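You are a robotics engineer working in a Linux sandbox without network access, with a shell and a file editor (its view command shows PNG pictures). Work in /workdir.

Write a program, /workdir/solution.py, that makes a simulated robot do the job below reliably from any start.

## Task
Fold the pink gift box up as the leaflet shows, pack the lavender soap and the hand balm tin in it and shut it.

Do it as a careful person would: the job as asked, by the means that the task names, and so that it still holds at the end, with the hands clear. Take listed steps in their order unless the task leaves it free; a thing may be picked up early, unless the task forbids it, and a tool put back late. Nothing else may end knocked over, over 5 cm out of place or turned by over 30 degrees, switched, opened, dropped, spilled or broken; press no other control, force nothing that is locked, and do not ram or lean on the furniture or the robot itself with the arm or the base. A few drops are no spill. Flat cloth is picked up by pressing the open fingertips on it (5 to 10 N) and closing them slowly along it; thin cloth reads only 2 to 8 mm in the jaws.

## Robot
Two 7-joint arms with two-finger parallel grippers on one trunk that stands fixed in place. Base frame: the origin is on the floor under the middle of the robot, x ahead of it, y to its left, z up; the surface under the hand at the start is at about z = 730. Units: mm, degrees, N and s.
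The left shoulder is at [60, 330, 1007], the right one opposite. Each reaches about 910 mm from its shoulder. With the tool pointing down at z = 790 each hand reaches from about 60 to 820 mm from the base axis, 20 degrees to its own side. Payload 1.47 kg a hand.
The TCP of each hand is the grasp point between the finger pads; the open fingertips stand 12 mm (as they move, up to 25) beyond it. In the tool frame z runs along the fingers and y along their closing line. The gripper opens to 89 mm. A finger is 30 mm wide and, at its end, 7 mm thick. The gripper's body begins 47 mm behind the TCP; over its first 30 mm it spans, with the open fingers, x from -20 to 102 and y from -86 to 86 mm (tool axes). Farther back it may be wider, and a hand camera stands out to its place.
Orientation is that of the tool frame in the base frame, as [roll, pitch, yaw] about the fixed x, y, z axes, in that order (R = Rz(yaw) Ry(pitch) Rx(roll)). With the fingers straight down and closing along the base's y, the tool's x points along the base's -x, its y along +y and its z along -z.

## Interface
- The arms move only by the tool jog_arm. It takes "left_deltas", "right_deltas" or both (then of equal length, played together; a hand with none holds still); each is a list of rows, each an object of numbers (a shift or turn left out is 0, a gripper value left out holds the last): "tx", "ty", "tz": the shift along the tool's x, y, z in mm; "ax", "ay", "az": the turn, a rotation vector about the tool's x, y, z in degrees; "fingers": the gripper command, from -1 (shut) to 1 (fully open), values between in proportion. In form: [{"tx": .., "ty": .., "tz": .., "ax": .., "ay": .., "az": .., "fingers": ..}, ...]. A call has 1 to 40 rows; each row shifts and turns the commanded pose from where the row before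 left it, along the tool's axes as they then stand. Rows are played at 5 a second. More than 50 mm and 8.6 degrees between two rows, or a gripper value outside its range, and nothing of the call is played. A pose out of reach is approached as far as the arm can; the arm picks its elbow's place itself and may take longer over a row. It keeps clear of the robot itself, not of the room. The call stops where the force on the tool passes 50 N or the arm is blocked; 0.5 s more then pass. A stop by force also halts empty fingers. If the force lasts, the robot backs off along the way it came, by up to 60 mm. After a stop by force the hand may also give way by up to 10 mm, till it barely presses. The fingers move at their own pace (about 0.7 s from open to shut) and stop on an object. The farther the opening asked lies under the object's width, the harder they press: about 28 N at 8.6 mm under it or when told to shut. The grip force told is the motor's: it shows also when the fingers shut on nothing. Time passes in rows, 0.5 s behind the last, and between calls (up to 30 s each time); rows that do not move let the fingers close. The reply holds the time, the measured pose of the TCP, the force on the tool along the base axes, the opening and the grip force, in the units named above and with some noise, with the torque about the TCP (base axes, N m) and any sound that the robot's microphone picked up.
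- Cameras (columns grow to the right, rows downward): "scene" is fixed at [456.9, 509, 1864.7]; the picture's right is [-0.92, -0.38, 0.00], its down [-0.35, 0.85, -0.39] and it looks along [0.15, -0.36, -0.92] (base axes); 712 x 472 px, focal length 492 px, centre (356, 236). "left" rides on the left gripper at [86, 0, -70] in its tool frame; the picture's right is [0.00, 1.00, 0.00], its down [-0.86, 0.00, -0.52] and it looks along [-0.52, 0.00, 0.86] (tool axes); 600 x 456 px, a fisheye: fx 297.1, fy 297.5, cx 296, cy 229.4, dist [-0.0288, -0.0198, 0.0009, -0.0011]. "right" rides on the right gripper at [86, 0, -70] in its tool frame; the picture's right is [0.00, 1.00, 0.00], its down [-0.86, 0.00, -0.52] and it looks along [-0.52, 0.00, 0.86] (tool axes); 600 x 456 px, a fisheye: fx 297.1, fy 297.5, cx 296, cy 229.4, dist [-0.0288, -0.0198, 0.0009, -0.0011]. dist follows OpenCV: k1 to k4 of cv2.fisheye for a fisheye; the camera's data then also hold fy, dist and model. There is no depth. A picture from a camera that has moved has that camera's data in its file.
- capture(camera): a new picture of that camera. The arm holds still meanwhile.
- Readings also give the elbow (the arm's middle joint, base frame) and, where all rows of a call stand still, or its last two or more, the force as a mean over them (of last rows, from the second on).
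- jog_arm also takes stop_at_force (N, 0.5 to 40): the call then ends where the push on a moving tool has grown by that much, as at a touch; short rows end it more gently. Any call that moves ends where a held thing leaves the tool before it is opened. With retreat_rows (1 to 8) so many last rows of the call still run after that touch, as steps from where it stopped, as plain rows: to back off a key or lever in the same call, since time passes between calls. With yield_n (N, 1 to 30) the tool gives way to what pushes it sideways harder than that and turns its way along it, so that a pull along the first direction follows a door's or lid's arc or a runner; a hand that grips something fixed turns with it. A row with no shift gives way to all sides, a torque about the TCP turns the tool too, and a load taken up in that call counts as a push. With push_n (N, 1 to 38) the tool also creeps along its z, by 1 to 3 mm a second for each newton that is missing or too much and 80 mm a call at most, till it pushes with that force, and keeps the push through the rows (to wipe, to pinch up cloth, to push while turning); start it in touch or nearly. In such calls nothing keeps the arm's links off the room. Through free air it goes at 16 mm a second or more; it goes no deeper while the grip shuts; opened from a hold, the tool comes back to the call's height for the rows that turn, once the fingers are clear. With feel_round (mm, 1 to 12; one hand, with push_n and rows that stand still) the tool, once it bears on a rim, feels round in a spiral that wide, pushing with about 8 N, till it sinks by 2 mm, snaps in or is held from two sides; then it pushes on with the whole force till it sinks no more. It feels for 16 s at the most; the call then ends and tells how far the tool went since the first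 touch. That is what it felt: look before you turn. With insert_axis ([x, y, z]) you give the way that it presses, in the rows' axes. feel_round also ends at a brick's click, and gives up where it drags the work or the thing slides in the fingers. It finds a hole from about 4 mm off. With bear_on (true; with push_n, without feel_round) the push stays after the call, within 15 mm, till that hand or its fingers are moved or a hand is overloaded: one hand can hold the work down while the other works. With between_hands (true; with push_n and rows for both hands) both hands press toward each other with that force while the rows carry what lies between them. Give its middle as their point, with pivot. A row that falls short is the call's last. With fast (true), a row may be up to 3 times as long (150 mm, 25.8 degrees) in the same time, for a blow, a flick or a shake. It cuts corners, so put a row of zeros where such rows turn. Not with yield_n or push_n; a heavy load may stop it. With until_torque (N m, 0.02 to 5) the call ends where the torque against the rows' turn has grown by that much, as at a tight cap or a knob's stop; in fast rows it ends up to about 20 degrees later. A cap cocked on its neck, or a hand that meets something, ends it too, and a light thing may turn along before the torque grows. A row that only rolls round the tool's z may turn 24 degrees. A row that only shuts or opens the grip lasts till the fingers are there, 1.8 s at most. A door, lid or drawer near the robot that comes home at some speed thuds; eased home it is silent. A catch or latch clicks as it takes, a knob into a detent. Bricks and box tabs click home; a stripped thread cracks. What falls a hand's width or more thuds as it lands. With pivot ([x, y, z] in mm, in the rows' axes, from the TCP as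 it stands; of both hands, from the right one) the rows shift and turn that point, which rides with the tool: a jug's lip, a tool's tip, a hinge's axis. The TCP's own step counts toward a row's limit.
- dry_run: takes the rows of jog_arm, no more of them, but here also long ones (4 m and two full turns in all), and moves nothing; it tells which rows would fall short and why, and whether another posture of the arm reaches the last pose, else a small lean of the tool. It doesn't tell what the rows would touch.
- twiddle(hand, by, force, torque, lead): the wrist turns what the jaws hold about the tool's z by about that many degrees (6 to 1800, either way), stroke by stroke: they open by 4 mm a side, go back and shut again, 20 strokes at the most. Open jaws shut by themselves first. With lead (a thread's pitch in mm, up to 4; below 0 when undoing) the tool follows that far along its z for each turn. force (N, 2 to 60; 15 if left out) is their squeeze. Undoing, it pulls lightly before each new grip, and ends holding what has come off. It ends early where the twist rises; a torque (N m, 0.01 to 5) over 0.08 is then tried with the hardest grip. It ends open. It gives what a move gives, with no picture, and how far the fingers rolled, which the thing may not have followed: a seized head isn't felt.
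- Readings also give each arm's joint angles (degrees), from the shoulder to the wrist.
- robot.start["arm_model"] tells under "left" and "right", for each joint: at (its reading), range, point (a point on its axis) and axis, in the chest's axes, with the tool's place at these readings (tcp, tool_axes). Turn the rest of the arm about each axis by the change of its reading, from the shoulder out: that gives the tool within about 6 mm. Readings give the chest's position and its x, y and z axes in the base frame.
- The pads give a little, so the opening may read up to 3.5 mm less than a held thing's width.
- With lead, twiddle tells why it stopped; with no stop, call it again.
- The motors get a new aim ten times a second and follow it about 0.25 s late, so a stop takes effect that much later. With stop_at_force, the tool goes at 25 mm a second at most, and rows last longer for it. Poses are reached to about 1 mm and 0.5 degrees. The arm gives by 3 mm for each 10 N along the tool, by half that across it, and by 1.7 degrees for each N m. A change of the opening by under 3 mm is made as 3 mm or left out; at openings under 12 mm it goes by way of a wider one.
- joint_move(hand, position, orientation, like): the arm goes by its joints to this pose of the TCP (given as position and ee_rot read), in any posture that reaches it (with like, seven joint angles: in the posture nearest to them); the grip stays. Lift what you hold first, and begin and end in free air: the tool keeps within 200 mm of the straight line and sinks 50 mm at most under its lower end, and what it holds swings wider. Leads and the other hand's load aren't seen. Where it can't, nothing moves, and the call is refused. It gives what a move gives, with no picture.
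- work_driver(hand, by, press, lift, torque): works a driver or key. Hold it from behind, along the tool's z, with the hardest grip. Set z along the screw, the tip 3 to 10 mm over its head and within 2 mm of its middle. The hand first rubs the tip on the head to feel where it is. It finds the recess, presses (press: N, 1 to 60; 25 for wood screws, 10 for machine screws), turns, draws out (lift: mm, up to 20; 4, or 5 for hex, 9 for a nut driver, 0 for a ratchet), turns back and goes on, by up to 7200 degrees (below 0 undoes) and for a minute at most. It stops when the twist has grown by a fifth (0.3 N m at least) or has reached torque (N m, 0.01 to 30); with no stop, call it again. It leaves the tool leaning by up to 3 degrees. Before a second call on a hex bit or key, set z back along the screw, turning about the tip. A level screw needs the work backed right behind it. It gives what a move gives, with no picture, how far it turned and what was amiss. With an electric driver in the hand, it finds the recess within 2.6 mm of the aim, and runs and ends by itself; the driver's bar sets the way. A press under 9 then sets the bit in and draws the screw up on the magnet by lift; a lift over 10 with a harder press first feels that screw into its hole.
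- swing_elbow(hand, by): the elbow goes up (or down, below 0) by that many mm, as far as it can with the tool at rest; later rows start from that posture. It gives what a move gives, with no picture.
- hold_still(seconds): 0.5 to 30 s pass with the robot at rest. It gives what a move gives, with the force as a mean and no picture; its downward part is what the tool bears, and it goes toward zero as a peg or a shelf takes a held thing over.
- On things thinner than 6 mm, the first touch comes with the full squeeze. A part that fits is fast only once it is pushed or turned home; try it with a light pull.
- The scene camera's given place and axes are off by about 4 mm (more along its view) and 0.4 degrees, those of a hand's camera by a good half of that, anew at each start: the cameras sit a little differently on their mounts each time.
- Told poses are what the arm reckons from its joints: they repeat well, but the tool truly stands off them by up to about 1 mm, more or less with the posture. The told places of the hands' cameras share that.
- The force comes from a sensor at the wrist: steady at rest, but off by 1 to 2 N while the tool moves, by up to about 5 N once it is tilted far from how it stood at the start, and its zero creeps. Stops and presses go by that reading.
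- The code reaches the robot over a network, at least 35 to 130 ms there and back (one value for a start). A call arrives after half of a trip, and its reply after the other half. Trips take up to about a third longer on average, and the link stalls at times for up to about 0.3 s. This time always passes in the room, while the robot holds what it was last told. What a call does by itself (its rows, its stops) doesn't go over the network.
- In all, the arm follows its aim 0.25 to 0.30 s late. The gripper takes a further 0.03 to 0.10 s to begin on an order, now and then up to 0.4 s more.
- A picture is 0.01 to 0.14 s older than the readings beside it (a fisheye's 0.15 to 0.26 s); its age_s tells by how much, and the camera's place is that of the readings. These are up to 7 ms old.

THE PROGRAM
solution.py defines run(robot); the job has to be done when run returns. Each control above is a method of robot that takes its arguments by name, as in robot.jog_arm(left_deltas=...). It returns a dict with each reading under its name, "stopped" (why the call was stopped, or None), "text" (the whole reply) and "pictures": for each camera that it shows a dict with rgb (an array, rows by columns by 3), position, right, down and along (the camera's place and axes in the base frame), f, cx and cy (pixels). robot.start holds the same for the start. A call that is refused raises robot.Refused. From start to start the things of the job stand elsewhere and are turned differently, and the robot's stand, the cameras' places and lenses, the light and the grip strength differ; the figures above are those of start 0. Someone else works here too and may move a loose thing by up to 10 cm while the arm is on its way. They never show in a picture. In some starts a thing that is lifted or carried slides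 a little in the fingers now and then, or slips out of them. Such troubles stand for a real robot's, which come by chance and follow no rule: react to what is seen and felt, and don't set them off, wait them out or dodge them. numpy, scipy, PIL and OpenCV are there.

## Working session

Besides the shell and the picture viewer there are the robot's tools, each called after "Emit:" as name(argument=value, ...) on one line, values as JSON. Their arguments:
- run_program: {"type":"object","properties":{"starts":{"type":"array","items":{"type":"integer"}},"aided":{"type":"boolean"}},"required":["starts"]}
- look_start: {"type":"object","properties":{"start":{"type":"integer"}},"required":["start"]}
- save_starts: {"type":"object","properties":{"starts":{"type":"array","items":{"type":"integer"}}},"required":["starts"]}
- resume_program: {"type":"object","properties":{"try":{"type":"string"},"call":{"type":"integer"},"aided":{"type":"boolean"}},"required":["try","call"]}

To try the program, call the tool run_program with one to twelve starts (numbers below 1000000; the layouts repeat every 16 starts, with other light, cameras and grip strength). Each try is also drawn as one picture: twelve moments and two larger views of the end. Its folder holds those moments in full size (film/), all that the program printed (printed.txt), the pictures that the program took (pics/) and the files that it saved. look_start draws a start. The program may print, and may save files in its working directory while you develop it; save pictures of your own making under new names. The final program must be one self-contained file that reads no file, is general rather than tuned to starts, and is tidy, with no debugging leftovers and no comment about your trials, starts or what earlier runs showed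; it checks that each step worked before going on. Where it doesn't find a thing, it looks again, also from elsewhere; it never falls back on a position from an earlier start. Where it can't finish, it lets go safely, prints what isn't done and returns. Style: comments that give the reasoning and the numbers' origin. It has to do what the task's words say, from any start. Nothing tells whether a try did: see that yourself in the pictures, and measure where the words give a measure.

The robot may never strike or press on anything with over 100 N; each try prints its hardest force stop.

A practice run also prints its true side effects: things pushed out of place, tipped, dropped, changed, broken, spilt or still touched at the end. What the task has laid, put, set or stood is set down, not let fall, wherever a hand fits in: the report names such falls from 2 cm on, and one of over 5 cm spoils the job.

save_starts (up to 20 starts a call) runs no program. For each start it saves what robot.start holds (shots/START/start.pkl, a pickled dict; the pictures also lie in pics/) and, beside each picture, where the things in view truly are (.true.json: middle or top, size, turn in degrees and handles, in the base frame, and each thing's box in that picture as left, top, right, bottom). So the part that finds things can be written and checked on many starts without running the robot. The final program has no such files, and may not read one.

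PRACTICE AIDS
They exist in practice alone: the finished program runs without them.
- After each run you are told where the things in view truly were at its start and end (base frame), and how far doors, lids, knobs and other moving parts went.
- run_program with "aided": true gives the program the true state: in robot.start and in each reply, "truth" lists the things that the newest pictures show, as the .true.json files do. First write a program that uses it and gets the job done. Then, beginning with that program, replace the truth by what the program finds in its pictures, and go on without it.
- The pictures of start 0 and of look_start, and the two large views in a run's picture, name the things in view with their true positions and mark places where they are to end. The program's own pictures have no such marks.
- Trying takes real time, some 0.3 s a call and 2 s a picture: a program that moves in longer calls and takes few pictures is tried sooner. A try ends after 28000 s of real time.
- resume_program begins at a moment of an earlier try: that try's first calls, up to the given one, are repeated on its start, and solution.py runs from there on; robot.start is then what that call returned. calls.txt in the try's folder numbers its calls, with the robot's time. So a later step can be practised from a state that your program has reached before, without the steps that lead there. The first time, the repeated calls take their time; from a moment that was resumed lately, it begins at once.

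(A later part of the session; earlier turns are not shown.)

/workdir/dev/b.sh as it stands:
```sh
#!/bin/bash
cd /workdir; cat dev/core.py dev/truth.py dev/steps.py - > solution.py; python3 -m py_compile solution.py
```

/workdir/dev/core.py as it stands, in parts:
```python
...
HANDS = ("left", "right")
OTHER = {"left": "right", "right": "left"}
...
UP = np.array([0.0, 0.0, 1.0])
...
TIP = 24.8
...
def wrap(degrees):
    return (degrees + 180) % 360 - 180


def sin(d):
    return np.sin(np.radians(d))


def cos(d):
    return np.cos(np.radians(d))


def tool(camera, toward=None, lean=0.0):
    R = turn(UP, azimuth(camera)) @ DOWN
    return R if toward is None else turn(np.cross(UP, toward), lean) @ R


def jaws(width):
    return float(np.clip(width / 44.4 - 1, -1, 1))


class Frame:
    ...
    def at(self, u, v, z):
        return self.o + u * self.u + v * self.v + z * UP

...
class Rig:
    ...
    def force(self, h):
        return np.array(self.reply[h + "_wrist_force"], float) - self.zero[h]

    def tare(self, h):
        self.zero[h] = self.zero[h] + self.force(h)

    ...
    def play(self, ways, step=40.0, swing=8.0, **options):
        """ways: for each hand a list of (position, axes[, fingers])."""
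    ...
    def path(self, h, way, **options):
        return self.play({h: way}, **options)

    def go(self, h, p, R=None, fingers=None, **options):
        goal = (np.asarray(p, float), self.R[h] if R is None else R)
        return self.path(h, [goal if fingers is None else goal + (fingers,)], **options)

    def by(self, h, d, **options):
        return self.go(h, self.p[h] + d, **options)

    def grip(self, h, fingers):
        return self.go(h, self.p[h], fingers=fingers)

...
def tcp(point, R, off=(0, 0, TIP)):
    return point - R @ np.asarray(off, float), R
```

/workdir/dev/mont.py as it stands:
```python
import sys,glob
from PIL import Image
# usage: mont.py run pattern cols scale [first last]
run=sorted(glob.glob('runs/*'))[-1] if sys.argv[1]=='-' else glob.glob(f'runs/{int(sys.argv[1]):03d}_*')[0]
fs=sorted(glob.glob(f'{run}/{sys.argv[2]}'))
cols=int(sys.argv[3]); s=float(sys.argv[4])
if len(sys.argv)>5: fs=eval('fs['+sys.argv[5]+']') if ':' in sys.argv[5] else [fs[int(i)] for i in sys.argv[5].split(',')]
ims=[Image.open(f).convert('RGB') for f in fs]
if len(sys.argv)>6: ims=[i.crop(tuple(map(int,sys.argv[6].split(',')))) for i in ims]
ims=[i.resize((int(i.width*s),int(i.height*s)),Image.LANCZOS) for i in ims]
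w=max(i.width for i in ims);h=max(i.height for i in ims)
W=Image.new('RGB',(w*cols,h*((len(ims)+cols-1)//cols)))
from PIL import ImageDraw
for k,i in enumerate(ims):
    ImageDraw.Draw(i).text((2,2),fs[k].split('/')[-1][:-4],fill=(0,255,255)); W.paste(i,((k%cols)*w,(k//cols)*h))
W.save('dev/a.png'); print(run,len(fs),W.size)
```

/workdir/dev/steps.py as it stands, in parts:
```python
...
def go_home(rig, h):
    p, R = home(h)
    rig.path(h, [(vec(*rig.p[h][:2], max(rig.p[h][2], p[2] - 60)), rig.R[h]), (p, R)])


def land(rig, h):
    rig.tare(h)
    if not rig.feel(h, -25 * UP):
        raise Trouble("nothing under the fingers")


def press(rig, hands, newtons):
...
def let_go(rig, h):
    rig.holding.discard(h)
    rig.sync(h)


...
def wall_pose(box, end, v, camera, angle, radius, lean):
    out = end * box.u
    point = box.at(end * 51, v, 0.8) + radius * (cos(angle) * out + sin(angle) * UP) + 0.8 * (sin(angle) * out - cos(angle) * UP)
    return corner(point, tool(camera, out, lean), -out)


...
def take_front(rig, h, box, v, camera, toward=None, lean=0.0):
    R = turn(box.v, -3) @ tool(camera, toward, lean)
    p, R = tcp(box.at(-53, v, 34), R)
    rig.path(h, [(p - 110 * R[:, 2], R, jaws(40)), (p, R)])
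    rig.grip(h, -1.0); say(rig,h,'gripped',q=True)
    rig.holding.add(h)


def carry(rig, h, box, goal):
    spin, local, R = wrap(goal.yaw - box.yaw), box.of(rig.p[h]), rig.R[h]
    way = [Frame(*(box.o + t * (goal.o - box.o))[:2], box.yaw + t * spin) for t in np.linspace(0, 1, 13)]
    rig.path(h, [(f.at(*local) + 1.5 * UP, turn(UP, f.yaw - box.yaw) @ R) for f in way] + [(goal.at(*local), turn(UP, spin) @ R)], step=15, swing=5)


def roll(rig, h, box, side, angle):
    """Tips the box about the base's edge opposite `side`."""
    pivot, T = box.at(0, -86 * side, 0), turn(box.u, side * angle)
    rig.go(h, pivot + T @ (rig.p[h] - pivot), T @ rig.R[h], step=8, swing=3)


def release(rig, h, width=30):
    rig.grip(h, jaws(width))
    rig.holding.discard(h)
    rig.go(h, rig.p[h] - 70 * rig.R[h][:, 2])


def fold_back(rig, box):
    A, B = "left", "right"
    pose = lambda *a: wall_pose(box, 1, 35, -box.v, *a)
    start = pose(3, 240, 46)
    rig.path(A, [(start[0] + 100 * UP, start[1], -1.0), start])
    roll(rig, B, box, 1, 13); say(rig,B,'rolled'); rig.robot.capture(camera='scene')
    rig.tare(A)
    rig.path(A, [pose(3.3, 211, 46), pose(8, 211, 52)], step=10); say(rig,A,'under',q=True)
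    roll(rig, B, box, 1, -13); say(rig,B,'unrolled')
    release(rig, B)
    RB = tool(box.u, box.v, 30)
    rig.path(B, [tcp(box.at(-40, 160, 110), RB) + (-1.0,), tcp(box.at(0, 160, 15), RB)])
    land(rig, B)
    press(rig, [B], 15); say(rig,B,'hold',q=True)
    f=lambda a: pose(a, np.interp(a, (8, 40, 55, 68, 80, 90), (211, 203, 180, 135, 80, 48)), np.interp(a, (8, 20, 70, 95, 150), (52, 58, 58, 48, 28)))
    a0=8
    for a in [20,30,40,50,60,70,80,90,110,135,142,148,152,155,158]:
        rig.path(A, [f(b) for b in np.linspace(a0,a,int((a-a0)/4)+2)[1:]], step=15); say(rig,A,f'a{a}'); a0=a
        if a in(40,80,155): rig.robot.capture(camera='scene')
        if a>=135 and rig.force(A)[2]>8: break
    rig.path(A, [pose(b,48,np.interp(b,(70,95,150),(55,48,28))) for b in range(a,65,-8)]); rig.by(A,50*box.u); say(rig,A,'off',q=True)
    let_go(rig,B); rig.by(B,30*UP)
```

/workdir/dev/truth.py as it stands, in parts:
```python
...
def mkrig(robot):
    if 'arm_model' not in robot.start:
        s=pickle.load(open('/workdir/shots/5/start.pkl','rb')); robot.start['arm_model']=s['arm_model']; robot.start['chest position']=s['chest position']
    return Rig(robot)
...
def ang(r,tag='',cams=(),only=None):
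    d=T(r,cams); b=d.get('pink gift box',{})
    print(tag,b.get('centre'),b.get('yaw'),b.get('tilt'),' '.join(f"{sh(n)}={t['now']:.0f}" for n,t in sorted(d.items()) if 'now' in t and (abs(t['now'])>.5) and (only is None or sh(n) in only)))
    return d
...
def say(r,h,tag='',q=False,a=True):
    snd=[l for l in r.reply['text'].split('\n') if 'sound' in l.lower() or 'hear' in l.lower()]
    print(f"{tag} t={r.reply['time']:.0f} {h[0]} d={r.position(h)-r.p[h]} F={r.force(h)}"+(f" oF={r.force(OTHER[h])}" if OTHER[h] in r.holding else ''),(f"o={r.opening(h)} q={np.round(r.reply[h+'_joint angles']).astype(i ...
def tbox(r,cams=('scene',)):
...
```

```bash
cd /workdir; head -8 runs/019_start5/printed.txt; python3 dev/mont.py - 'pics/*scene.png' 3 1.4 : 150,110,480,400
```

```text
gripped t=85 r d=[-0.9  0.7  0.1] F=[ 0.1 -0.1  0.2] o=2.1 q=[20, 16, 19, 131, -14, 32, 138]   [479.0, 2.0, 731.0] -89.0  fw=87 lfe=-10 rfe=-10
carried t=90 r d=[-0.4  0.7  0.6] F=[0.  0.1 0.1] o=2.1 q=[-4, 40, 29, 97, -21, 48, 33]   [575.0, -60.0, 731.0] 0.0  fw=87 lfe=-10 rfe=-10
[575.4 -59.8 730. ] 89.68488998014608
rolled t=94 r d=[1.  0.8 4.2] F=[-1.8 -0.2  5.1]    [580.0, -60.0, 754.0] 0.0 12 fw=88 lfe=-10 rbe=4 rfe=-10 riw=2 row=7 rwt=2
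under t=96 l d=[ 0.1 -1.   0.9] F=[ 0.   0.1 -0.2] oF=[-1.6 -0.1  5.4] o=0.0 q=[-4, 32, -2, 118, 65, 62, -56]   [580.0, -60.0, 755.0] 0.0 12 bw=1 fw=88 lfe=-10 lid=1 rbe=2 rfe=-11 riw=2 row=7 rwt=2
unrolled t=98 r d=[-0.4  0.3  0.5] F=[0.2 0.7 1.4]    [576.0, -61.0, 736.0] 0.0 6 bw=2 fw=93 lfe=-10 lid=2 rbe=1 rfe=-9 riw=1 row=1 rwt=1
hold t=108 r d=[1.4 1.3 6.1] F=[-0.9 -1.  14. ] o=0.0 q=[-10, 24, 51, 142, -100, 35, 37]   [577.0, -72.0, 731.0] 0.0  fw=82 lfe=-10 rbe=1 rlw=1 tf=1
a20 t=110 l d=[-0.2  0.3  0.9] F=[-0.2  0.  -0.3] oF=[-0.9 -0.9 13.4]    [577.0, -72.0, 731.0] 0.0  fw=82 lfe=-10 rbe=1 rlw=1 tf=1
runs/019_start5 7 (1383, 1218)
```

View /workdir/dev/a.png

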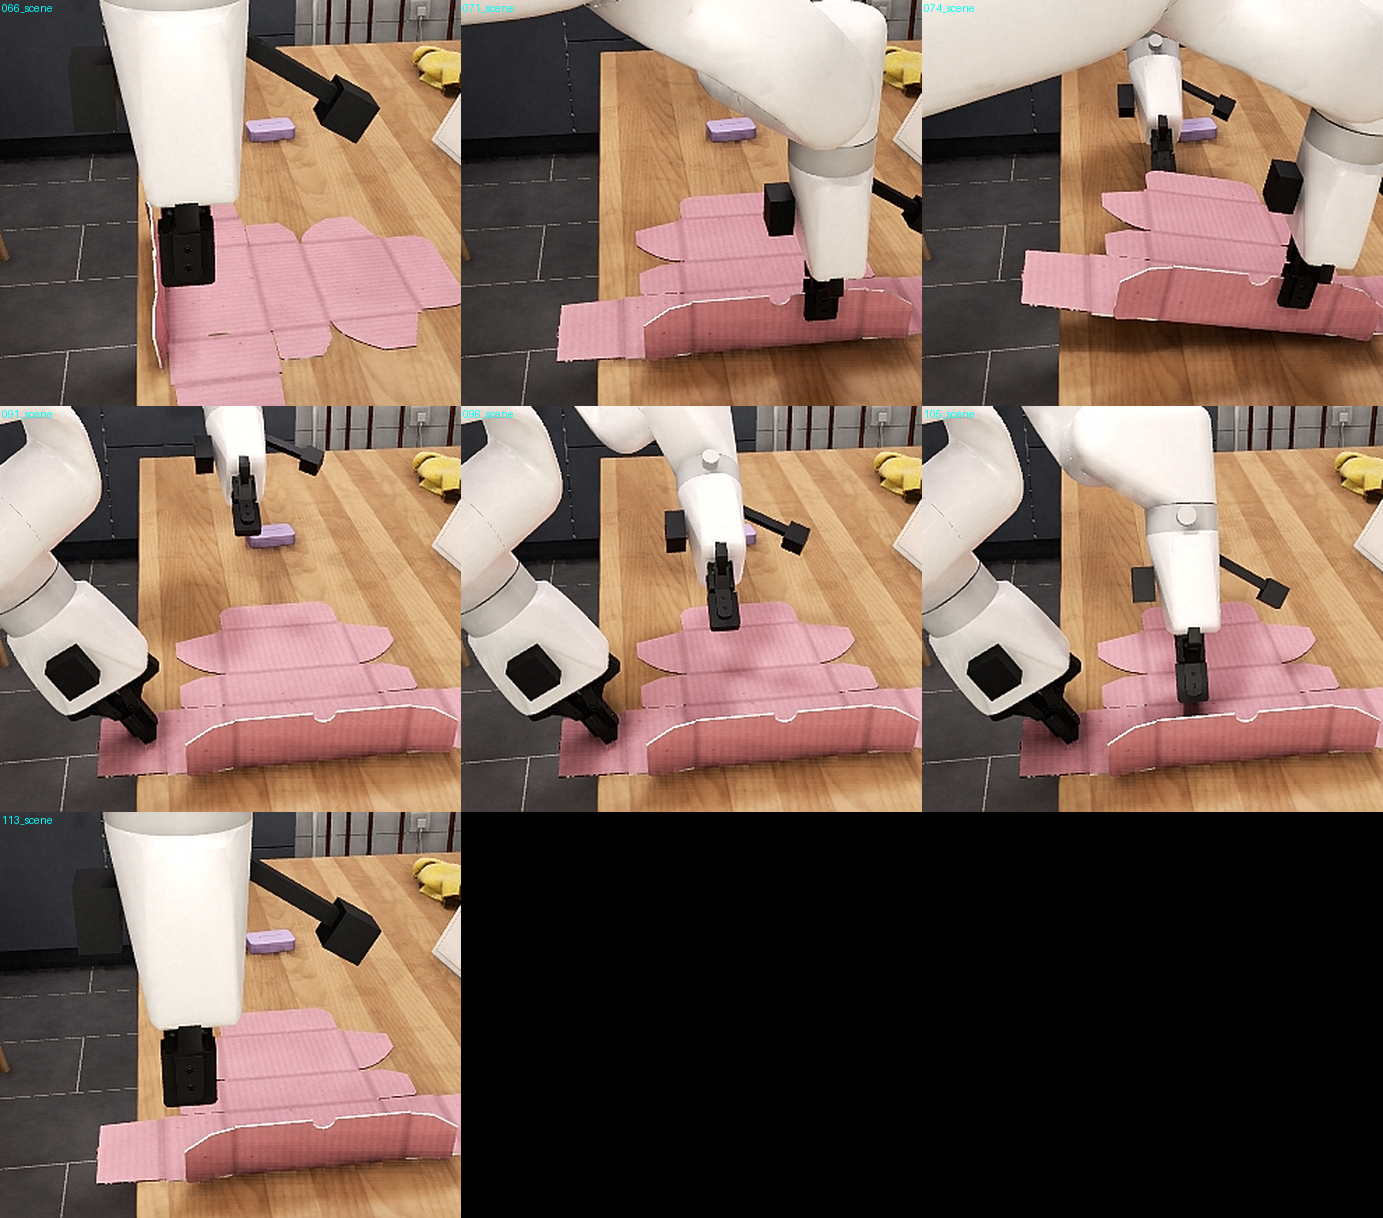

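```bash
cd /workdir
python3 - <<'E'
s=open('dev/steps.py').read()
s=s[:s.index('def fold_back')]
s=s.replace("def carry(rig, h, box, goal):\n    spin, local, R = wrap(goal.yaw - box.yaw),","def carry(rig, h, box, goal):\n    spin, local, R = goal.yaw - box.yaw,")
s+='''def fold_back(rig, box):
    A, B = "left", "right"
    RA = tool(-box.u, -box.v, 30)
    pose = lambda *a: wall_pose(box, 1, 30, -box.v, *a)
    start = pose(-3, 235, 35)
    rig.play({A: [tcp(box.at(0, -162, 150), RA) + (-1.0,), tcp(box.at(0, -162, 15), RA)], B: [(start[0] + 180 * UP, start[1], -1.0), (start[0] + 50 * UP, start[1])]})
    land(rig, A)
    press(rig, [A], 15); say(rig,A,'hold',q=True)
    rig.tare(B)
    f=lambda a: pose(a, np.interp(a, (0, 40, 55, 68, 80, 90), (210, 202, 180, 135, 80, 48)), np.interp(a, (0, 30, 70, 95, 150), (38, 55, 58, 48, 28)))
    a0=-5
    rig.path(B, [start, f(a0)], step=10); say(rig,B,'under',q=True)
    for a in [10,20,30,40,50,60,70,80,90,110,135,142,148,152,155,158]:
        rig.path(B, [f(b) for b in np.linspace(a0,a,int((a-a0)/4)+2)[1:]], step=15); say(rig,B,f'a{a}'); a0=a
        if a in(40,80,152): rig.robot.capture(camera='scene')
        if a>=135 and rig.force(B)[2]>8: break
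    rig.path(B, [pose(b,48,np.interp(b,(70,95,150),(55,48,28))) for b in range(a,65,-8)]); rig.by(B,50*box.u); say(rig,B,'off',q=True)
    let_go(rig,A); rig.by(A,30*UP)
    rig.by(B,-200*Y+30*box.u)
'''
open('dev/steps.py','w').write(s)
E
dev/b.sh <<'E'
EDGE=395
def run(robot):
    r=mkrig(robot); A,B='left','right'
    box=tbox(r); goal=Frame(EDGE+200,-30,180)
    take_front(r,B,box,-40,-box.v)
    carry(r,B,box,goal); say(r,B,'carried',q=True)
    release(r,B)
    box=tbox(r); print(box.o,box.yaw)
    fold_back(r,box)
    for h in HANDS: go_home(r,h)
    ang(r,'end',['scene'])
E
```

```text
(no output)
```

Emit:
resume_program(try="018_start5", call=50, aided=true)

```text
start 5: the program ran to its end; ended at 142 s after 42 calls; force stops 0; side effects: none; picture: runs/020_start5/film.png
truly, at the start (base frame, mm): pink gift box middle [568.0, 11.0, 731.0], turned -86.0 degrees; lavender soap middle [601.0, 408.0, 739.0], turned 7.0 degrees; pink gift box inside top [572.0, 11.0, 732.0], turned -86.0 degrees; hand balm tin middle [562.0, -248.0, 739.0], turned -109.0 degrees; pink gift box right front ear middle [496.0, -100.0, 731.0], turned to -0.0 degrees (shut 90.0, open 0.0); pink gift box right inner wall middle [581.0, -172.0, 731.0], turned to -0.0 degrees (shut 90.0, open 0.0); pink gift box right wall top middle [579.0, -139.0, 731.0], turned to -0.0 degrees (shut 90.0, open 0.0); pink gift box right outer wall middle [577.0, -106.0, 731.0], turned to -0.0 degrees (shut 90.0, open 0.0); pink gift box front wall middle [487.0, 5.0, 731.0], turned to 0.0 degrees (shut 90.0, open 0.0); pink gift box right back ear middle [656.0, -89.0, 731.0], turned to 0.0 degrees (shut 90.0, open 0.0); pink gift box left front ear middle [481.0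, 111.0, 731.0], turned to -0.0 degrees (shut 90.0, open 0.0); pink gift box back wall middle [650.0, 16.0, 731.0], turned to -0.0 degrees (shut 90.0, open 0.0); pink gift box right lid wing middle [739.0, -78.0, 731.0], turned to 0.0 degrees (shut 90.0, open 0.0); pink gift box left outer wall middle [560.0, 128.0, 731.0], turned to -0.0 degrees (shut 90.0, open 0.0)
truly, at the end (base frame, mm): pink gift box middle [595.0, -29.0, 731.0], turned 91.0 degrees; lavender soap middle [601.0, 408.0, 739.0], turned 7.0 degrees; pink gift box inside top [591.0, -29.0, 732.0], turned 91.0 degrees; hand balm tin middle [499.0, -480.0, 739.0], turned -109.0 degrees; pink gift box left lid wing middle [538.0, -130.0, 843.0], turned to 0.1 degrees (shut 90.0, open 0.0); pink gift box left back ear middle [540.0, -135.0, 760.0], turned to -5.2 degrees (shut 90.0, open 0.0); pink gift box left inner wall middle [598.0, -211.0, 731.0], turned to 0.0 degrees (shut 90.0, open 0.0); pink gift box left wall top middle [597.0, -179.0, 731.0], turned to -0.0 degrees (shut 90.0, open 0.0); pink gift box left outer wall middle [597.0, -146.0, 731.0], turned to 0.0 degrees (shut 90.0, open 0.0); pink gift box lid middle [536.0, -30.0, 842.0], turned to 8.6 degrees (shut 90.0, open 0.0); pink gift box tuck flap middle [538.0, -30.0, 920.0], turned to 1.2 degrees (shut 90.0, open 0.0); pink gift box back wall middle [540.0, -30.0, 762.0], turned to 82.3 degrees (shut 90.0, open 0.0); pink gift box left front ear middle [659.0, -133.0, 758.0], turned to -9.8 degrees (shut 90.0, open 0.0); pink gift box right lid wing middle [535.0, 71.0, 843.0], turned to 0.1 degrees (shut 90.0, open 0.0); pink gift box right inner wall middle [592.0, 154.0, 731.0], turned to 0.2 degrees (shut 90.0, open 0.0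); pink gift box front wall middle [654.0, -28.0, 760.0], turned to 73.6 degrees (shut 90.0, open 0.0)
truly, parts that move: pink gift box right front ear turns from 90 (shut) to 0 (open) degrees: -0 at the start, -9.8 to -0 on the way, -9.8 at the end; pink gift box right inner wall turns from 90 (shut) to 0 (open) degrees: -0 at the start, -0 to 1.5 on the way, 0.2 at the end; pink gift box right wall top turns from 90 (shut) to 0 (open) degrees: -0 at the start, -0.3 to 1.3 on the way, -0.2 at the end; pink gift box right outer wall turns from 90 (shut) to 0 (open) degrees: -0 at the start, -1.3 to 0.1 on the way, 0 at the end; pink gift box front wall turns from 90 (shut) to 0 (open) degrees: 0 at the start, 0 to 86.9 on the way, 73.6 at the end; pink gift box right back ear turns from 90 (shut) to 0 (open) degrees: 0 at the start, -16.9 to 0.2 on the way, -5.2 at the end; pink gift box left front ear turns from 90 (shut) to 0 (open) degrees: -0 at the start, -9.8 to -0 on the way, -9.8 at the end; pink gift box back wall turns from 90 (shut) to 0 (open) degrees: -0 at the start, -0 to 149.6 on the way, 82.3 at the end
, -30.0, 731.0] 90.0  bw=8 fw=82 lfe=-10 lid=7 rfe=-10 tf=2
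a20 t=110 r d=[-0.7 -0.5  0.7] F=[-0.1  0.3 -0.2] oF=[-0.1 -0.7 13.2]    [595.0, -30.0, 734.0] 90.0 1 bw=13 fw=82 lfe=-10 lid=11 rfe=-10 riw=1 row=-1 rwt=1 tf=4
a30 t=111 r d=[-1.  -0.6  0.5] F=[ 0.1  0.3 -0.3] oF=[-0.6 -0.5 13.7]    [595.0, -29.0, 736.0] 90.0 1 bw=21 fw=82 lfe=-10 lid=13 rfe=-10 riw=2 row=-1 rwt=1 tf=4
a40 t=112 r d=[ 0.1 -0.9  0.1] F=[-0.3  0.1 -0.4] oF=[-0.6 -0.4 13.1]    [595.0, -30.0, 735.0] 90.0 1 bw=31 fw=82 lid=13 rfe=-10 riw=1 row=-1 rwt=1 tf=4
a50 t=114 r d=[-0.4 -0.3  0.6] F=[ 0.2  0.6 -0.2] oF=[-0.6 -0.5 13.4]    [595.0, -30.0, 731.0] 90.0  bw=42 fw=82 lid=12 rfe=-10 row=-1 tf=4
a60 t=115 r d=[-0.6 -0.2  0.3] F=[0.  0.2 0. ] oF=[-0.8 -0.6 13.5]    [595.0, -30.0, 731.0] 90.0  bw=53 fw=82 lid=11 rfe=-10 tf=3
a70 t=116 r d=[-0.2 -0.4 -0.4] F=[-0.3  0.5  0.5] oF=[-0.4 -0.5 13.4]    [595.0, -30.0, 731.0] 90.0  bw=58 fw=82 lid=22 rfe=-10 tf=1
a80 t=118 r d=[-1.1 -0.4 -0.2] F=[-0.5  0.   0.1] oF=[-0.3 -0.4 13.2]    [595.0, -30.0, 731.0] 90.0  bw=74 fw=82 lid=15 rfe=-10 tf=1
a90 t=120 r d=[-0.7  0.4  0.8] F=[-1.4  0.3  1.1] oF=[-0.4 -0.3 13.3]    [595.0, -30.0, 731.0] 90.0  bw=87 fw=82 lid=9 rfe=-10 tf=1
a110 t=122 r d=[-1.1  0.   0.3] F=[-1.5  0.3 -0.3] oF=[-0.4 -0.3 13.6]    [595.0, -30.0, 731.0] 90.0  bw=106 fw=82 lfe=-10 lid=9 rfe=-10
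a135 t=124 r d=[-0.5  0.2  0.4] F=[-1.  -0.6  0.6] oF=[-0.2 -0.3 13.7]    [596.0, -30.0, 731.0] 90.0  bw=132 fw=82 lfe=-10 lid=9 rfe=-10
a142 t=124 r d=[-0.8  0.   1.2] F=[-1.7 -0.6  1.6] oF=[-0.4 -0.1 13.9]    [596.0, -30.0, 731.0] 90.0  bw=139 fw=82 lbe=-1 lfe=-10 lid=10 rbe=-1 rfe=-10
a148 t=125 r d=[-1.4 -0.2  2.4] F=[-2.8 -0.8  3.4] oF=[ 0.1 -0.4 13. ]    [596.0, -30.0, 731.0] 90.0  bw=143 fw=82 lbe=-4 lfe=-10 lid=10 rbe=-4 rfe=-10
a152 t=126 r d=[-1.2  0.   3.3] F=[-4.4 -1.6  5.9] oF=[ 0.4 -0.8 13.1]    [596.0, -29.0, 731.0] 91.0  bw=146 fw=81 lbe=-8 lfe=-10 lid=9 rbe=-8 rfe=-10
a155 t=127 r d=[-1.1  0.1  4.4] F=[-4.7 -1.9  7.2] oF=[ 0.6 -0.6 12.8]    [597.0, -29.0, 731.0] 91.0  bw=148 fw=78 lbe=-12 lfe=-10 lid=7 rbe=-12 rfe=-10
a158 t=128 r d=[-1.2  0.3  5.4] F=[-6.2 -2.3  9.7] oF=[ 0.5 -0.5 12.6]    [597.0, -29.0, 731.0] 91.0  bw=150 fw=74 lbe=-17 lfe=-10 lid=6 rbe=-17 rfe=-10
off t=133 r d=[ 0.1  0.2 -0.1] F=[0.5 0.3 0.1] oF=[ 0.2 -0.5 13.2] o=0.0 q=[-59, -64, 113, 152, -5, -23, -4]   [597.0, -29.0, 731.0] 91.0  bw=83 fw=74 lbe=-5 lid=9 rbe=-5 rfe=-10 tf=1
end [595.0, -29.0, 731.0] 91.0 0 bw=82 fw=74 lbe=-5 lfe=-10 lid=9 rbe=-5 tf=1
```

```bash
cd /workdir; python3 dev/mont.py - 'pics/*scene.png' 2 1.2 2:6 0,80,500,420
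```

```text
runs/020_start5 4 (1200, 816)
```

View /workdir/dev/a.png

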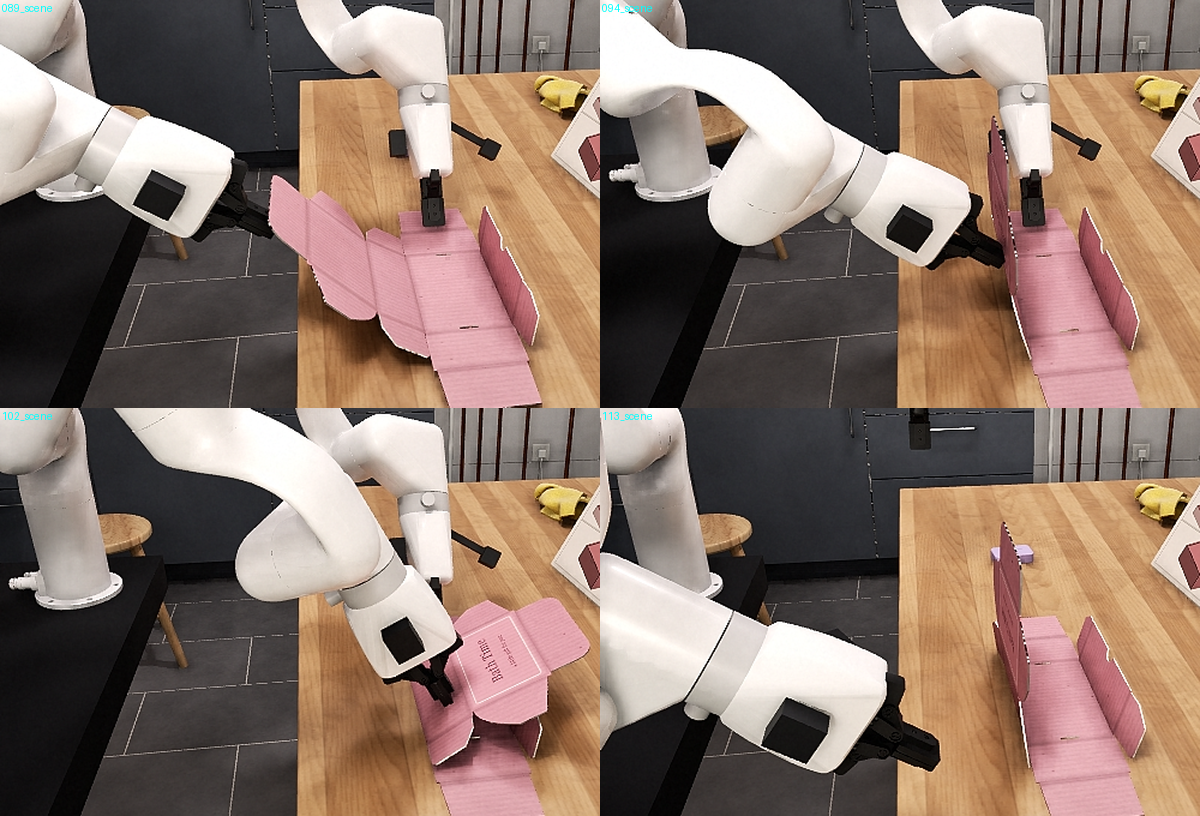

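```bash
cd /workdir
tail -3 runs/020_start5/calls.txt
cat >> dev/steps.py <<'E'


def tip_beyond(opening):
    return TIP - 12.3 * (opening / 88.8) ** 4


def fold_ear(rig, h, box, side, end, wall=84.0, last=145):
    out, inward = side * box.v, -end * box.u
    hinge = box.at(end * (51 + 15 / np.tan(np.radians(wall))), side * 83.4, 11)

    def pose(angle, radius, edge):
        yaw = 0.6 * max(0, angle - 90) if end > 0 else 0
        toward = cos(yaw) * out + sin(yaw) * inward
        across = cos(yaw) * inward - sin(yaw) * out
        R = tool(-end * across * -1, toward, 48)
        R = tool(end * across, toward, 48)
        point = hinge + radius * (cos(angle) * out + sin(angle) * inward) + 1.6 * (sin(angle) * out - cos(angle) * inward)
        return tcp(point - edge * across + 4 * toward, R)

    start = pose(-35, 42, 15)
    rig.path(h, [(start[0] + 70 * out + 70 * UP, start[1], -1.0), (start[0] + 25 * out + 10 * UP, start[1]), start])
    rig.path(h, [pose(a, 38, 15) for a in range(-30, 91, 10)], step=10); say(rig,h,'ear90',q=True)
    rig.path(h, [pose(90, 32, -15)] + [pose(a, 32, -15) for a in np.linspace(100, last, 6)], step=10); say(rig,h,'earmax')
    rig.robot.capture(camera='scene')
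    rig.path(h, [pose(a, 32, -15) for a in np.linspace(last, 90, 6)] + [(pose(90, 32, -15)[0] + 70 * out + 30 * UP, pose(90, 32, -15)[1])], step=15); say(rig,h,'off')


def roll_side(rig, h, box, side):
    out, holder = side * box.v, OTHER[h]

    def pose(angle, radius, opening, lean):
        R = tool(-box.u, out, lean)
        point = box.at(-8, side * 85.8, 0.8) + radius * (cos(angle) * out + sin(angle) * UP) + 1.5 * (sin(angle) * out - cos(angle) * UP)
        return tcp(point, R, (0, np.sign(R[:, 1] @ out) * opening / 2, tip_beyond(opening))) + (jaws(opening),)

    start = pose(3.5, 150, 0, 46)
    rig.path(h, [(start[0] + 60 * UP,) + start[1:], start])
    roll(rig, holder, box, side, 9); say(rig,holder,'rolled')
    rig.path(h, [pose(4.5, 120, 0, 46), pose(10, 120, 0, 50)], step=10)
    roll(rig, holder, box, side, -9); say(rig,holder,'unrolled')
    keys = np.array([(10,120,0,50),(40,112,0,58),(55,85,0,58),(65,54,0,55),(75,52,16,52),(90,52,32,48),(90,40,32,42),(90,30,32,30),(90,24,32,15),(90,22,24,8),(90,22,16,3),(90,22,12,0)],float)
    for i,(a, b) in enumerate(zip(keys, keys[1:])):
        rig.path(h, [pose(*(a + t * (b - a))) for t in (.25,.5,.75,1)], step=10); say(rig,h,f'{b}')
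        if i in(4,6,10): rig.robot.capture(camera='scene')
    p,R,_=pose(90,22,6,0); rig.go(h,p,R); rig.grip(h,-1.0); say(rig,h,'pinch',q=True); print(rig.reply['text'][-600:])
    rig.grip(h,jaws(24)); say(rig,h,'open'); rig.by(h,70*UP)
E
dev/b.sh <<'E'
EDGE=395
def run(robot):
    r=mkrig(robot); A,B='left','right'
    box=tbox(r); goal=Frame(EDGE+130,0,180)
    take_front(r,B,box,35,-box.v,box.v,40)
    carry(r,B,box,Frame(EDGE+130,0,box.yaw+wrap(180-box.yaw))); say(r,B,'carried',q=True)
    box=tbox(r); print(box.o,box.yaw)
    fold_ear(r,A,box,-1,-1,87); fold_ear(r,A,box,-1,1,82)
    roll_side(r,A,box,-1)
    go_home(r,A); ang(r,'end',['scene'])
E
sed -i '/R = tool(-end \* across \* -1/d' dev/steps.py
```

```text
90 140.1 s jog_arm
91 142.1 s jog_arm
92 142.1 s capture
```

```bash
cd /workdir; sed -i 's/R, jaws(40)), (p, R)/R, jaws(52)), (p, R)/' dev/steps.py solution.py
```

```text
(no output)
```

Emit:
resume_program(try="020_start5", call=91, aided=true)

```text
start 5: the program ran to its end; ended at 203 s after 39 calls; force stops 0; side effects: none; picture: runs/021_start5/film.png
truly, at the start (base frame, mm): pink gift box middle [568.0, 11.0, 731.0], turned -86.0 degrees; lavender soap middle [601.0, 408.0, 739.0], turned 7.0 degrees; pink gift box inside top [572.0, 11.0, 732.0], turned -86.0 degrees; hand balm tin middle [562.0, -248.0, 739.0], turned -109.0 degrees; pink gift box right front ear middle [496.0, -100.0, 731.0], turned to -0.0 degrees (shut 90.0, open 0.0); pink gift box right inner wall middle [581.0, -172.0, 731.0], turned to -0.0 degrees (shut 90.0, open 0.0); pink gift box right wall top middle [579.0, -139.0, 731.0], turned to -0.0 degrees (shut 90.0, open 0.0); pink gift box right outer wall middle [577.0, -106.0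, 731.0], turned to -0.0 degrees (shut 90.0, open 0.0); pink gift box front wall middle [487.0, 5.0, 731.0], turned to 0.0 degrees (shut 90.0, open 0.0); pink gift box right back ear middle [656.0, -89.0, 731.0], turned to 0.0 degrees (shut 90.0, open 0.0); pink gift box left front ear middle [481.0, 111.0, 731.0], turned to -0.0 degrees (shut 90.0, open 0.0); pink gift box back wall middle [650.0, 16.0, 731.0], turned to -0.0 degrees (shut 90.0, open 0.0); pink gift box right lid wing middle [739.0, -78.0, 731.0], turned to 0.0 degrees (shut 90.0, open 0.0); pink gift box left outer wall middle [560.0, 128.0, 731.0], turned to -0.0 degrees (shut 90.0, open 0.0)
truly, at the end (base frame, mm): pink gift box middle [555.0, -50.0, 731.0], turned 89.0 degrees; lavender soap middle [601.0, 408.0, 739.0], turned 7.0 degrees; pink gift box inside top [551.0, -50.0, 732.0], turned 89.0 degrees; pink gift box left lid wing middle [489.0, -149.0, 843.0], turned to 0.1 degrees (shut 90.0, open 0.0); pink gift box lid middle [492.0, -49.0, 842.0], turned to 8.6 degrees (shut 90.0, open 0.0); pink gift box left front ear middle [619.0, -157.0, 756.0], turned to -9.8 degrees (shut 90.0, open 0.0); pink gift box left back ear middle [494.0, -154.0, 759.0], turned to -5.2 degrees (shut 90.0, open 0.0); pink gift box tuck flap middle [490.0, -49.0, 920.0], turned to 1.2 degrees (shut 90.0, open 0.0); pink gift box left outer wall middle [552.0, -167.0, 731.0], turned to 0.0 degrees (shut 90.0, open 0.0); pink gift box front wall middle [618.0, -52.0, 759.0], turned to 67.0 degrees (shut 90.0, open 0.0); pink gift box back wall middle [499.0, -49.0, 762.0], turned to 79.9 degrees (shut 90.0, open 0.0); pink gift box left wall top middle [552.0, -200.0, 731.0], turned to -0.0 degrees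 (shut 90.0, open 0.0); pink gift box left inner wall middle [551.0, -233.0, 731.0], turned to 0.0 degrees (shut 90.0, open 0.0); pink gift box right lid wing middle [494.0, 52.0, 843.0], turned to 0.1 degrees (shut 90.0, open 0.0); pink gift box right front ear middle [624.0, 54.0, 756.0], turned to -10.1 degrees (shut 90.0, open 0.0); pink gift box right back ear middle [500.0, 57.0, 759.0], turned to -5.2 degrees (shut 90.0, open 0.0)
truly, parts that move: pink gift box right front ear turns from 90 (shut) to 0 (open) degrees: -0 at the start, -10.8 to -0 on the way, -10.1 at the end; pink gift box right inner wall turns from 90 (shut) to 0 (open) degrees: -0 at the start, -0 to 1.5 on the way, 0.2 at the end; pink gift box right wall top turns from 90 (shut) to 0 (open) degrees: -0 at the start, -0.3 to 1.3 on the way, -0.2 at the end; pink gift box right outer wall turns from 90 (shut) to 0 (open) degrees: -0 at the start, -1.3 to 0.1 on the way, 0 at the end; pink gift box front wall turns from 90 (shut) to 0 (open) degrees: 0 at the start, 0 to 86.9 on the way, 67 at the end; pink gift box right back ear turns from 90 (shut) to 0 (open) degrees: 0 at the start, -16.9 to 0.2 on the way, -5.2 at the end; pink gift box left front ear turns from 90 (shut) to 0 (open) degrees: -0 at the start, -9.8 to -0 on the way, -9.8 at the end; pink gift box back wall turns from 90 (shut) to 0 (open) degrees: -0 at the start, -0 to 149.6 on the way, 79.9 at the end
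be=-5 rfe=-10 tf=1
[65. 54.  0. 55.] t=184 l d=[ 0.2  1.  -0.5] F=[-0.6 -0.1  0.1] oF=[-0.2  0.  -0.2]    [551.0, -52.0, 731.0] 90.0  fw=73 lbe=-5 lfe=-10 lid=9 rbe=-5 rfe=-10 tf=1
[75. 52. 16. 52.] t=186 l d=[-0.1  1.2  0.1] F=[-0.5 -0.2  0. ] oF=[-0.3 -0.1 -0.2]    [551.0, -52.0, 731.0] 90.0  fw=73 lbe=-5 lfe=-10 lid=9 rbe=-5 rfe=-10 tf=1
[90. 52. 32. 48.] t=187 l d=[-0.3  1.2 -0.4] F=[-0.7  0.1  0.2] oF=[-0.3  0.  -0.1]    [551.0, -52.0, 731.0] 90.0  fw=73 lbe=-5 lfe=-10 lid=9 rbe=-5 rfe=-10 tf=1
[90. 40. 32. 42.] t=188 l d=[ 0.3  0.9 -0.4] F=[-0.8  0.1  0.5] oF=[-0.2  0.  -0.2]    [551.0, -52.0, 731.0] 90.0  fw=73 lbe=-5 lfe=-10 lid=9 rbe=-5 rfe=-10 tf=1
[90. 30. 32. 30.] t=190 l d=[ 0.1  1.7 -0.5] F=[-0.3  0.2  0.3] oF=[-0.3  0.1 -0.2]    [552.0, -52.0, 731.0] 90.0  fw=72 lbe=-5 lfe=-10 lid=9 rbe=-5 rfe=-10 tf=1
[90. 24. 32. 15.] t=191 l d=[-0.2  0.9 -0.3] F=[-0.4  0.1  0.2] oF=[-0.1  0.1 -0.1]    [553.0, -51.0, 731.0] 89.0  fw=68 lbe=-5 lfe=-10 lid=9 rbe=-5 rfe=-10 tf=1
[90. 22. 24.  8.] t=193 l d=[ 0.   1.5 -0.4] F=[-0.1  0.3  0.2] oF=[-0.3  0.   0. ]    [555.0, -50.0, 731.0] 89.0  fw=67 lbe=-5 lfe=-10 lid=9 rbe=-5 rfe=-10 tf=1
[90. 22. 16.  3.] t=195 l d=[ 0.2  1.7 -0.6] F=[-0.5  0.3  0.2] oF=[-0.4  0.2 -0.1]    [555.0, -50.0, 731.0] 89.0  fw=67 lbe=-5 lfe=-10 lid=9 rbe=-5 rfe=-10 tf=1
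[90. 22. 12.  0.] t=197 l d=[ 0.3  1.6 -0.4] F=[-0.3  0.   0.1] oF=[-0.3  0.  -0.1]    [555.0, -50.0, 731.0] 89.0  fw=67 lbe=-5 lfe=-10 lid=9 rbe=-5 rfe=-10 tf=1
pinch t=198 l d=[ 0.2  1.5 -0.3] F=[-0.4 -0.2  0.2] oF=[-0.3  0.1 -0.1] o=0.0 q=[38, 40, -14, 93, 12, 48, 20]   [555.0, -50.0, 731.0] 89.0  fw=67 lbe=-5 lfe=-10 lid=9 rbe=-5 rfe=-10 tf=1
ft_elbow: [247.9, 198.9, 1197.0]
right_position: [567.0, -129.3, 860.1]
right_ee_rot: [178.6, -37.6, 89.4]
right_wrist_force: [-0.3, 0.1, -0.1]
right_mean force: [-0.26, 0.06, -0.14]
right_wrist_torque: [0.02, -0.05, 0.01]
right_opening: 0.0
right_grip_force: 22.1
right_joint angles: [-148.9, -54.5, 133.5, 83.5, -102.1, -78.9, 53.7]
right_elbow: [301.9, -228.1, 1147.9]
left joints allow a turn about the tool's z of: [230.0, -180.0]
right joints allow a turn about the tool's z of: [120.0, -240.0]
chest position: [-0.1, 0.1, 1007.0]
chest axes: [[1.0, 0.0, 0.0], [0.0, 1.0, 0.0], [0.0, 0.0, 1.0]]
open t=200 l d=[ 0.2  1.5 -0.3] F=[-0.3 -0.1  0. ] oF=[-0.3  0.  -0.2]    [555.0, -50.0, 731.0] 89.0  fw=67 lbe=-5 lfe=-10 lid=9 rbe=-5 rfe=-10 tf=1
end [555.0, -50.0, 731.0] 89.0 0 bw=80 fw=67 lbe=-5 lfe=-10 lid=9 rbe=-5 rfe=-10 tf=1
```

```bash
cd /workdir; head -14 $(ls -d runs/* | tail -1)/printed.txt | cut -c1-230; python3 dev/mont.py - 'pics/*scene.png' 3 1.7 2:8 200,130,450,370
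```

```text
gripped t=148 r d=[-12.2 -79.2  82.7] F=[-0.3 -0.1  0.1] o=0.0 q=[-170, -75, 139, 30, -103, -88, 78]   [595.0, -29.0, 731.0] 91.0  bw=82 fw=74 lbe=-5 lfe=-10 lid=9 rbe=-5 rfe=-10 tf=1
carried t=151 r d=[-12.3 -77.6  76.5] F=[-0.4  0.   0.2] o=0.0 q=[-149, -55, 133, 83, -102, -79, 54]   [595.0, -29.0, 731.0] 91.0  bw=82 fw=74 lbe=-5 lfe=-10 lid=9 rbe=-5 rfe=-10 tf=1
[595.  -28.6 730. ] -179.2602698859469
ear90 t=158 l d=[-0.3  1.4  0.2] F=[-0.8  0.1  0.3] oF=[-0.5  0.1 -0.1] o=0.0 q=[1, 44, 13, 99, 60, 45, -37]   [568.0, -34.0, 731.0] 105.0  bw=82 fw=74 lbe=-5 lfe=-10 lid=9 rbe=-5 rfe=-6 tf=1
earmax t=160 l d=[ 0.4  1.5 -0.6] F=[-0.8  0.   0.1] oF=[-0.4  0.1 -0.1]    [557.0, -34.0, 731.0] 112.0  bw=81 fw=74 lbe=-5 lfe=-10 lid=9 rbe=-5 rfe=-6 tf=1
off t=163 l d=[0.  0.9 0.2] F=[-0.7 -0.5 -0.1] oF=[-0.4 -0.1  0. ]    [556.0, -34.0, 731.0] 112.0  bw=81 lbe=-5 lfe=-10 lid=9 rfe=-6 tf=1
ear90 t=168 l d=[ 0.2  1.1 -0.8] F=[-0.7 -0.1  0. ] oF=[-0.4 -0.1 -0.1] o=0.0 q=[0, 37, 15, 113, 67, 42, -44]   [560.0, -35.0, 731.0] 110.0  fw=74 lbe=-5 lfe=-10 lid=9 rbe=-5 rfe=-9 tf=1
earmax t=170 l d=[-0.5  2.1 -0.5] F=[-0.5  0.2  0.2] oF=[-0.6 -0.1  0. ]    [551.0, -52.0, 731.0] 90.0  bw=80 fw=73 lbe=-5 lfe=-10 lid=9 rbe=-5 rfe=-11 tf=1
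off t=174 l d=[-0.1  1.6 -0.4] F=[-0.6 -0.1 -0.1] oF=[-0.4 -0.1  0.1]    [551.0, -52.0, 731.0] 90.0  bw=80 fw=73 lbe=-5 lfe=-10 lid=9 rbe=-5 rfe=-10 tf=1
rolled t=176 r d=[-12.7 -77.2  77.1] F=[-0.2  0.1 -0.2]    [551.0, -52.0, 731.0] 90.0  bw=80 fw=73 lbe=-5 lfe=-10 lid=9 tf=1
unrolled t=179 r d=[-11.9 -78.2  76.6] F=[-0.3  0.   0. ]    [551.0, -52.0, 731.0] 90.0  bw=80 fw=73 lbe=-5 lfe=-10 lid=9 rfe=-10 tf=1
[ 40. 112.   0.  58.] t=182 l d=[ 0.1  1.1 -0.2] F=[-0.8 -0.1  0.2] oF=[-0.2  0.  -0.3]    [551.0, -52.0, 731.0] 90.0  bw=80 fw=73 lbe=-5 lfe=-10 lid=9 rfe=-10 tf=1
[55. 85.  0. 58.] t=183 l d=[-0.5  0.6 -0.6] F=[-0.6  0.2  0.1] oF=[-0.3  0.1 -0.2]    [551.0, -52.0, 731.0] 90.0  fw=73 lbe=-5 lfe=-10 lid=9 rbe=-5 rfe=-10 tf=1
[65. 54.  0. 55.] t=184 l d=[ 0.2  1.  -0.5] F=[-0.6 -0.1  0.1] oF=[-0.2  0.  -0.2]    [551.0, -52.0, 731.0] 90.0  fw=73 lbe=-5 lfe=-10 lid=9 rbe=-5 rfe=-10 tf=1
runs/021_start5 6 (1275, 816)
```

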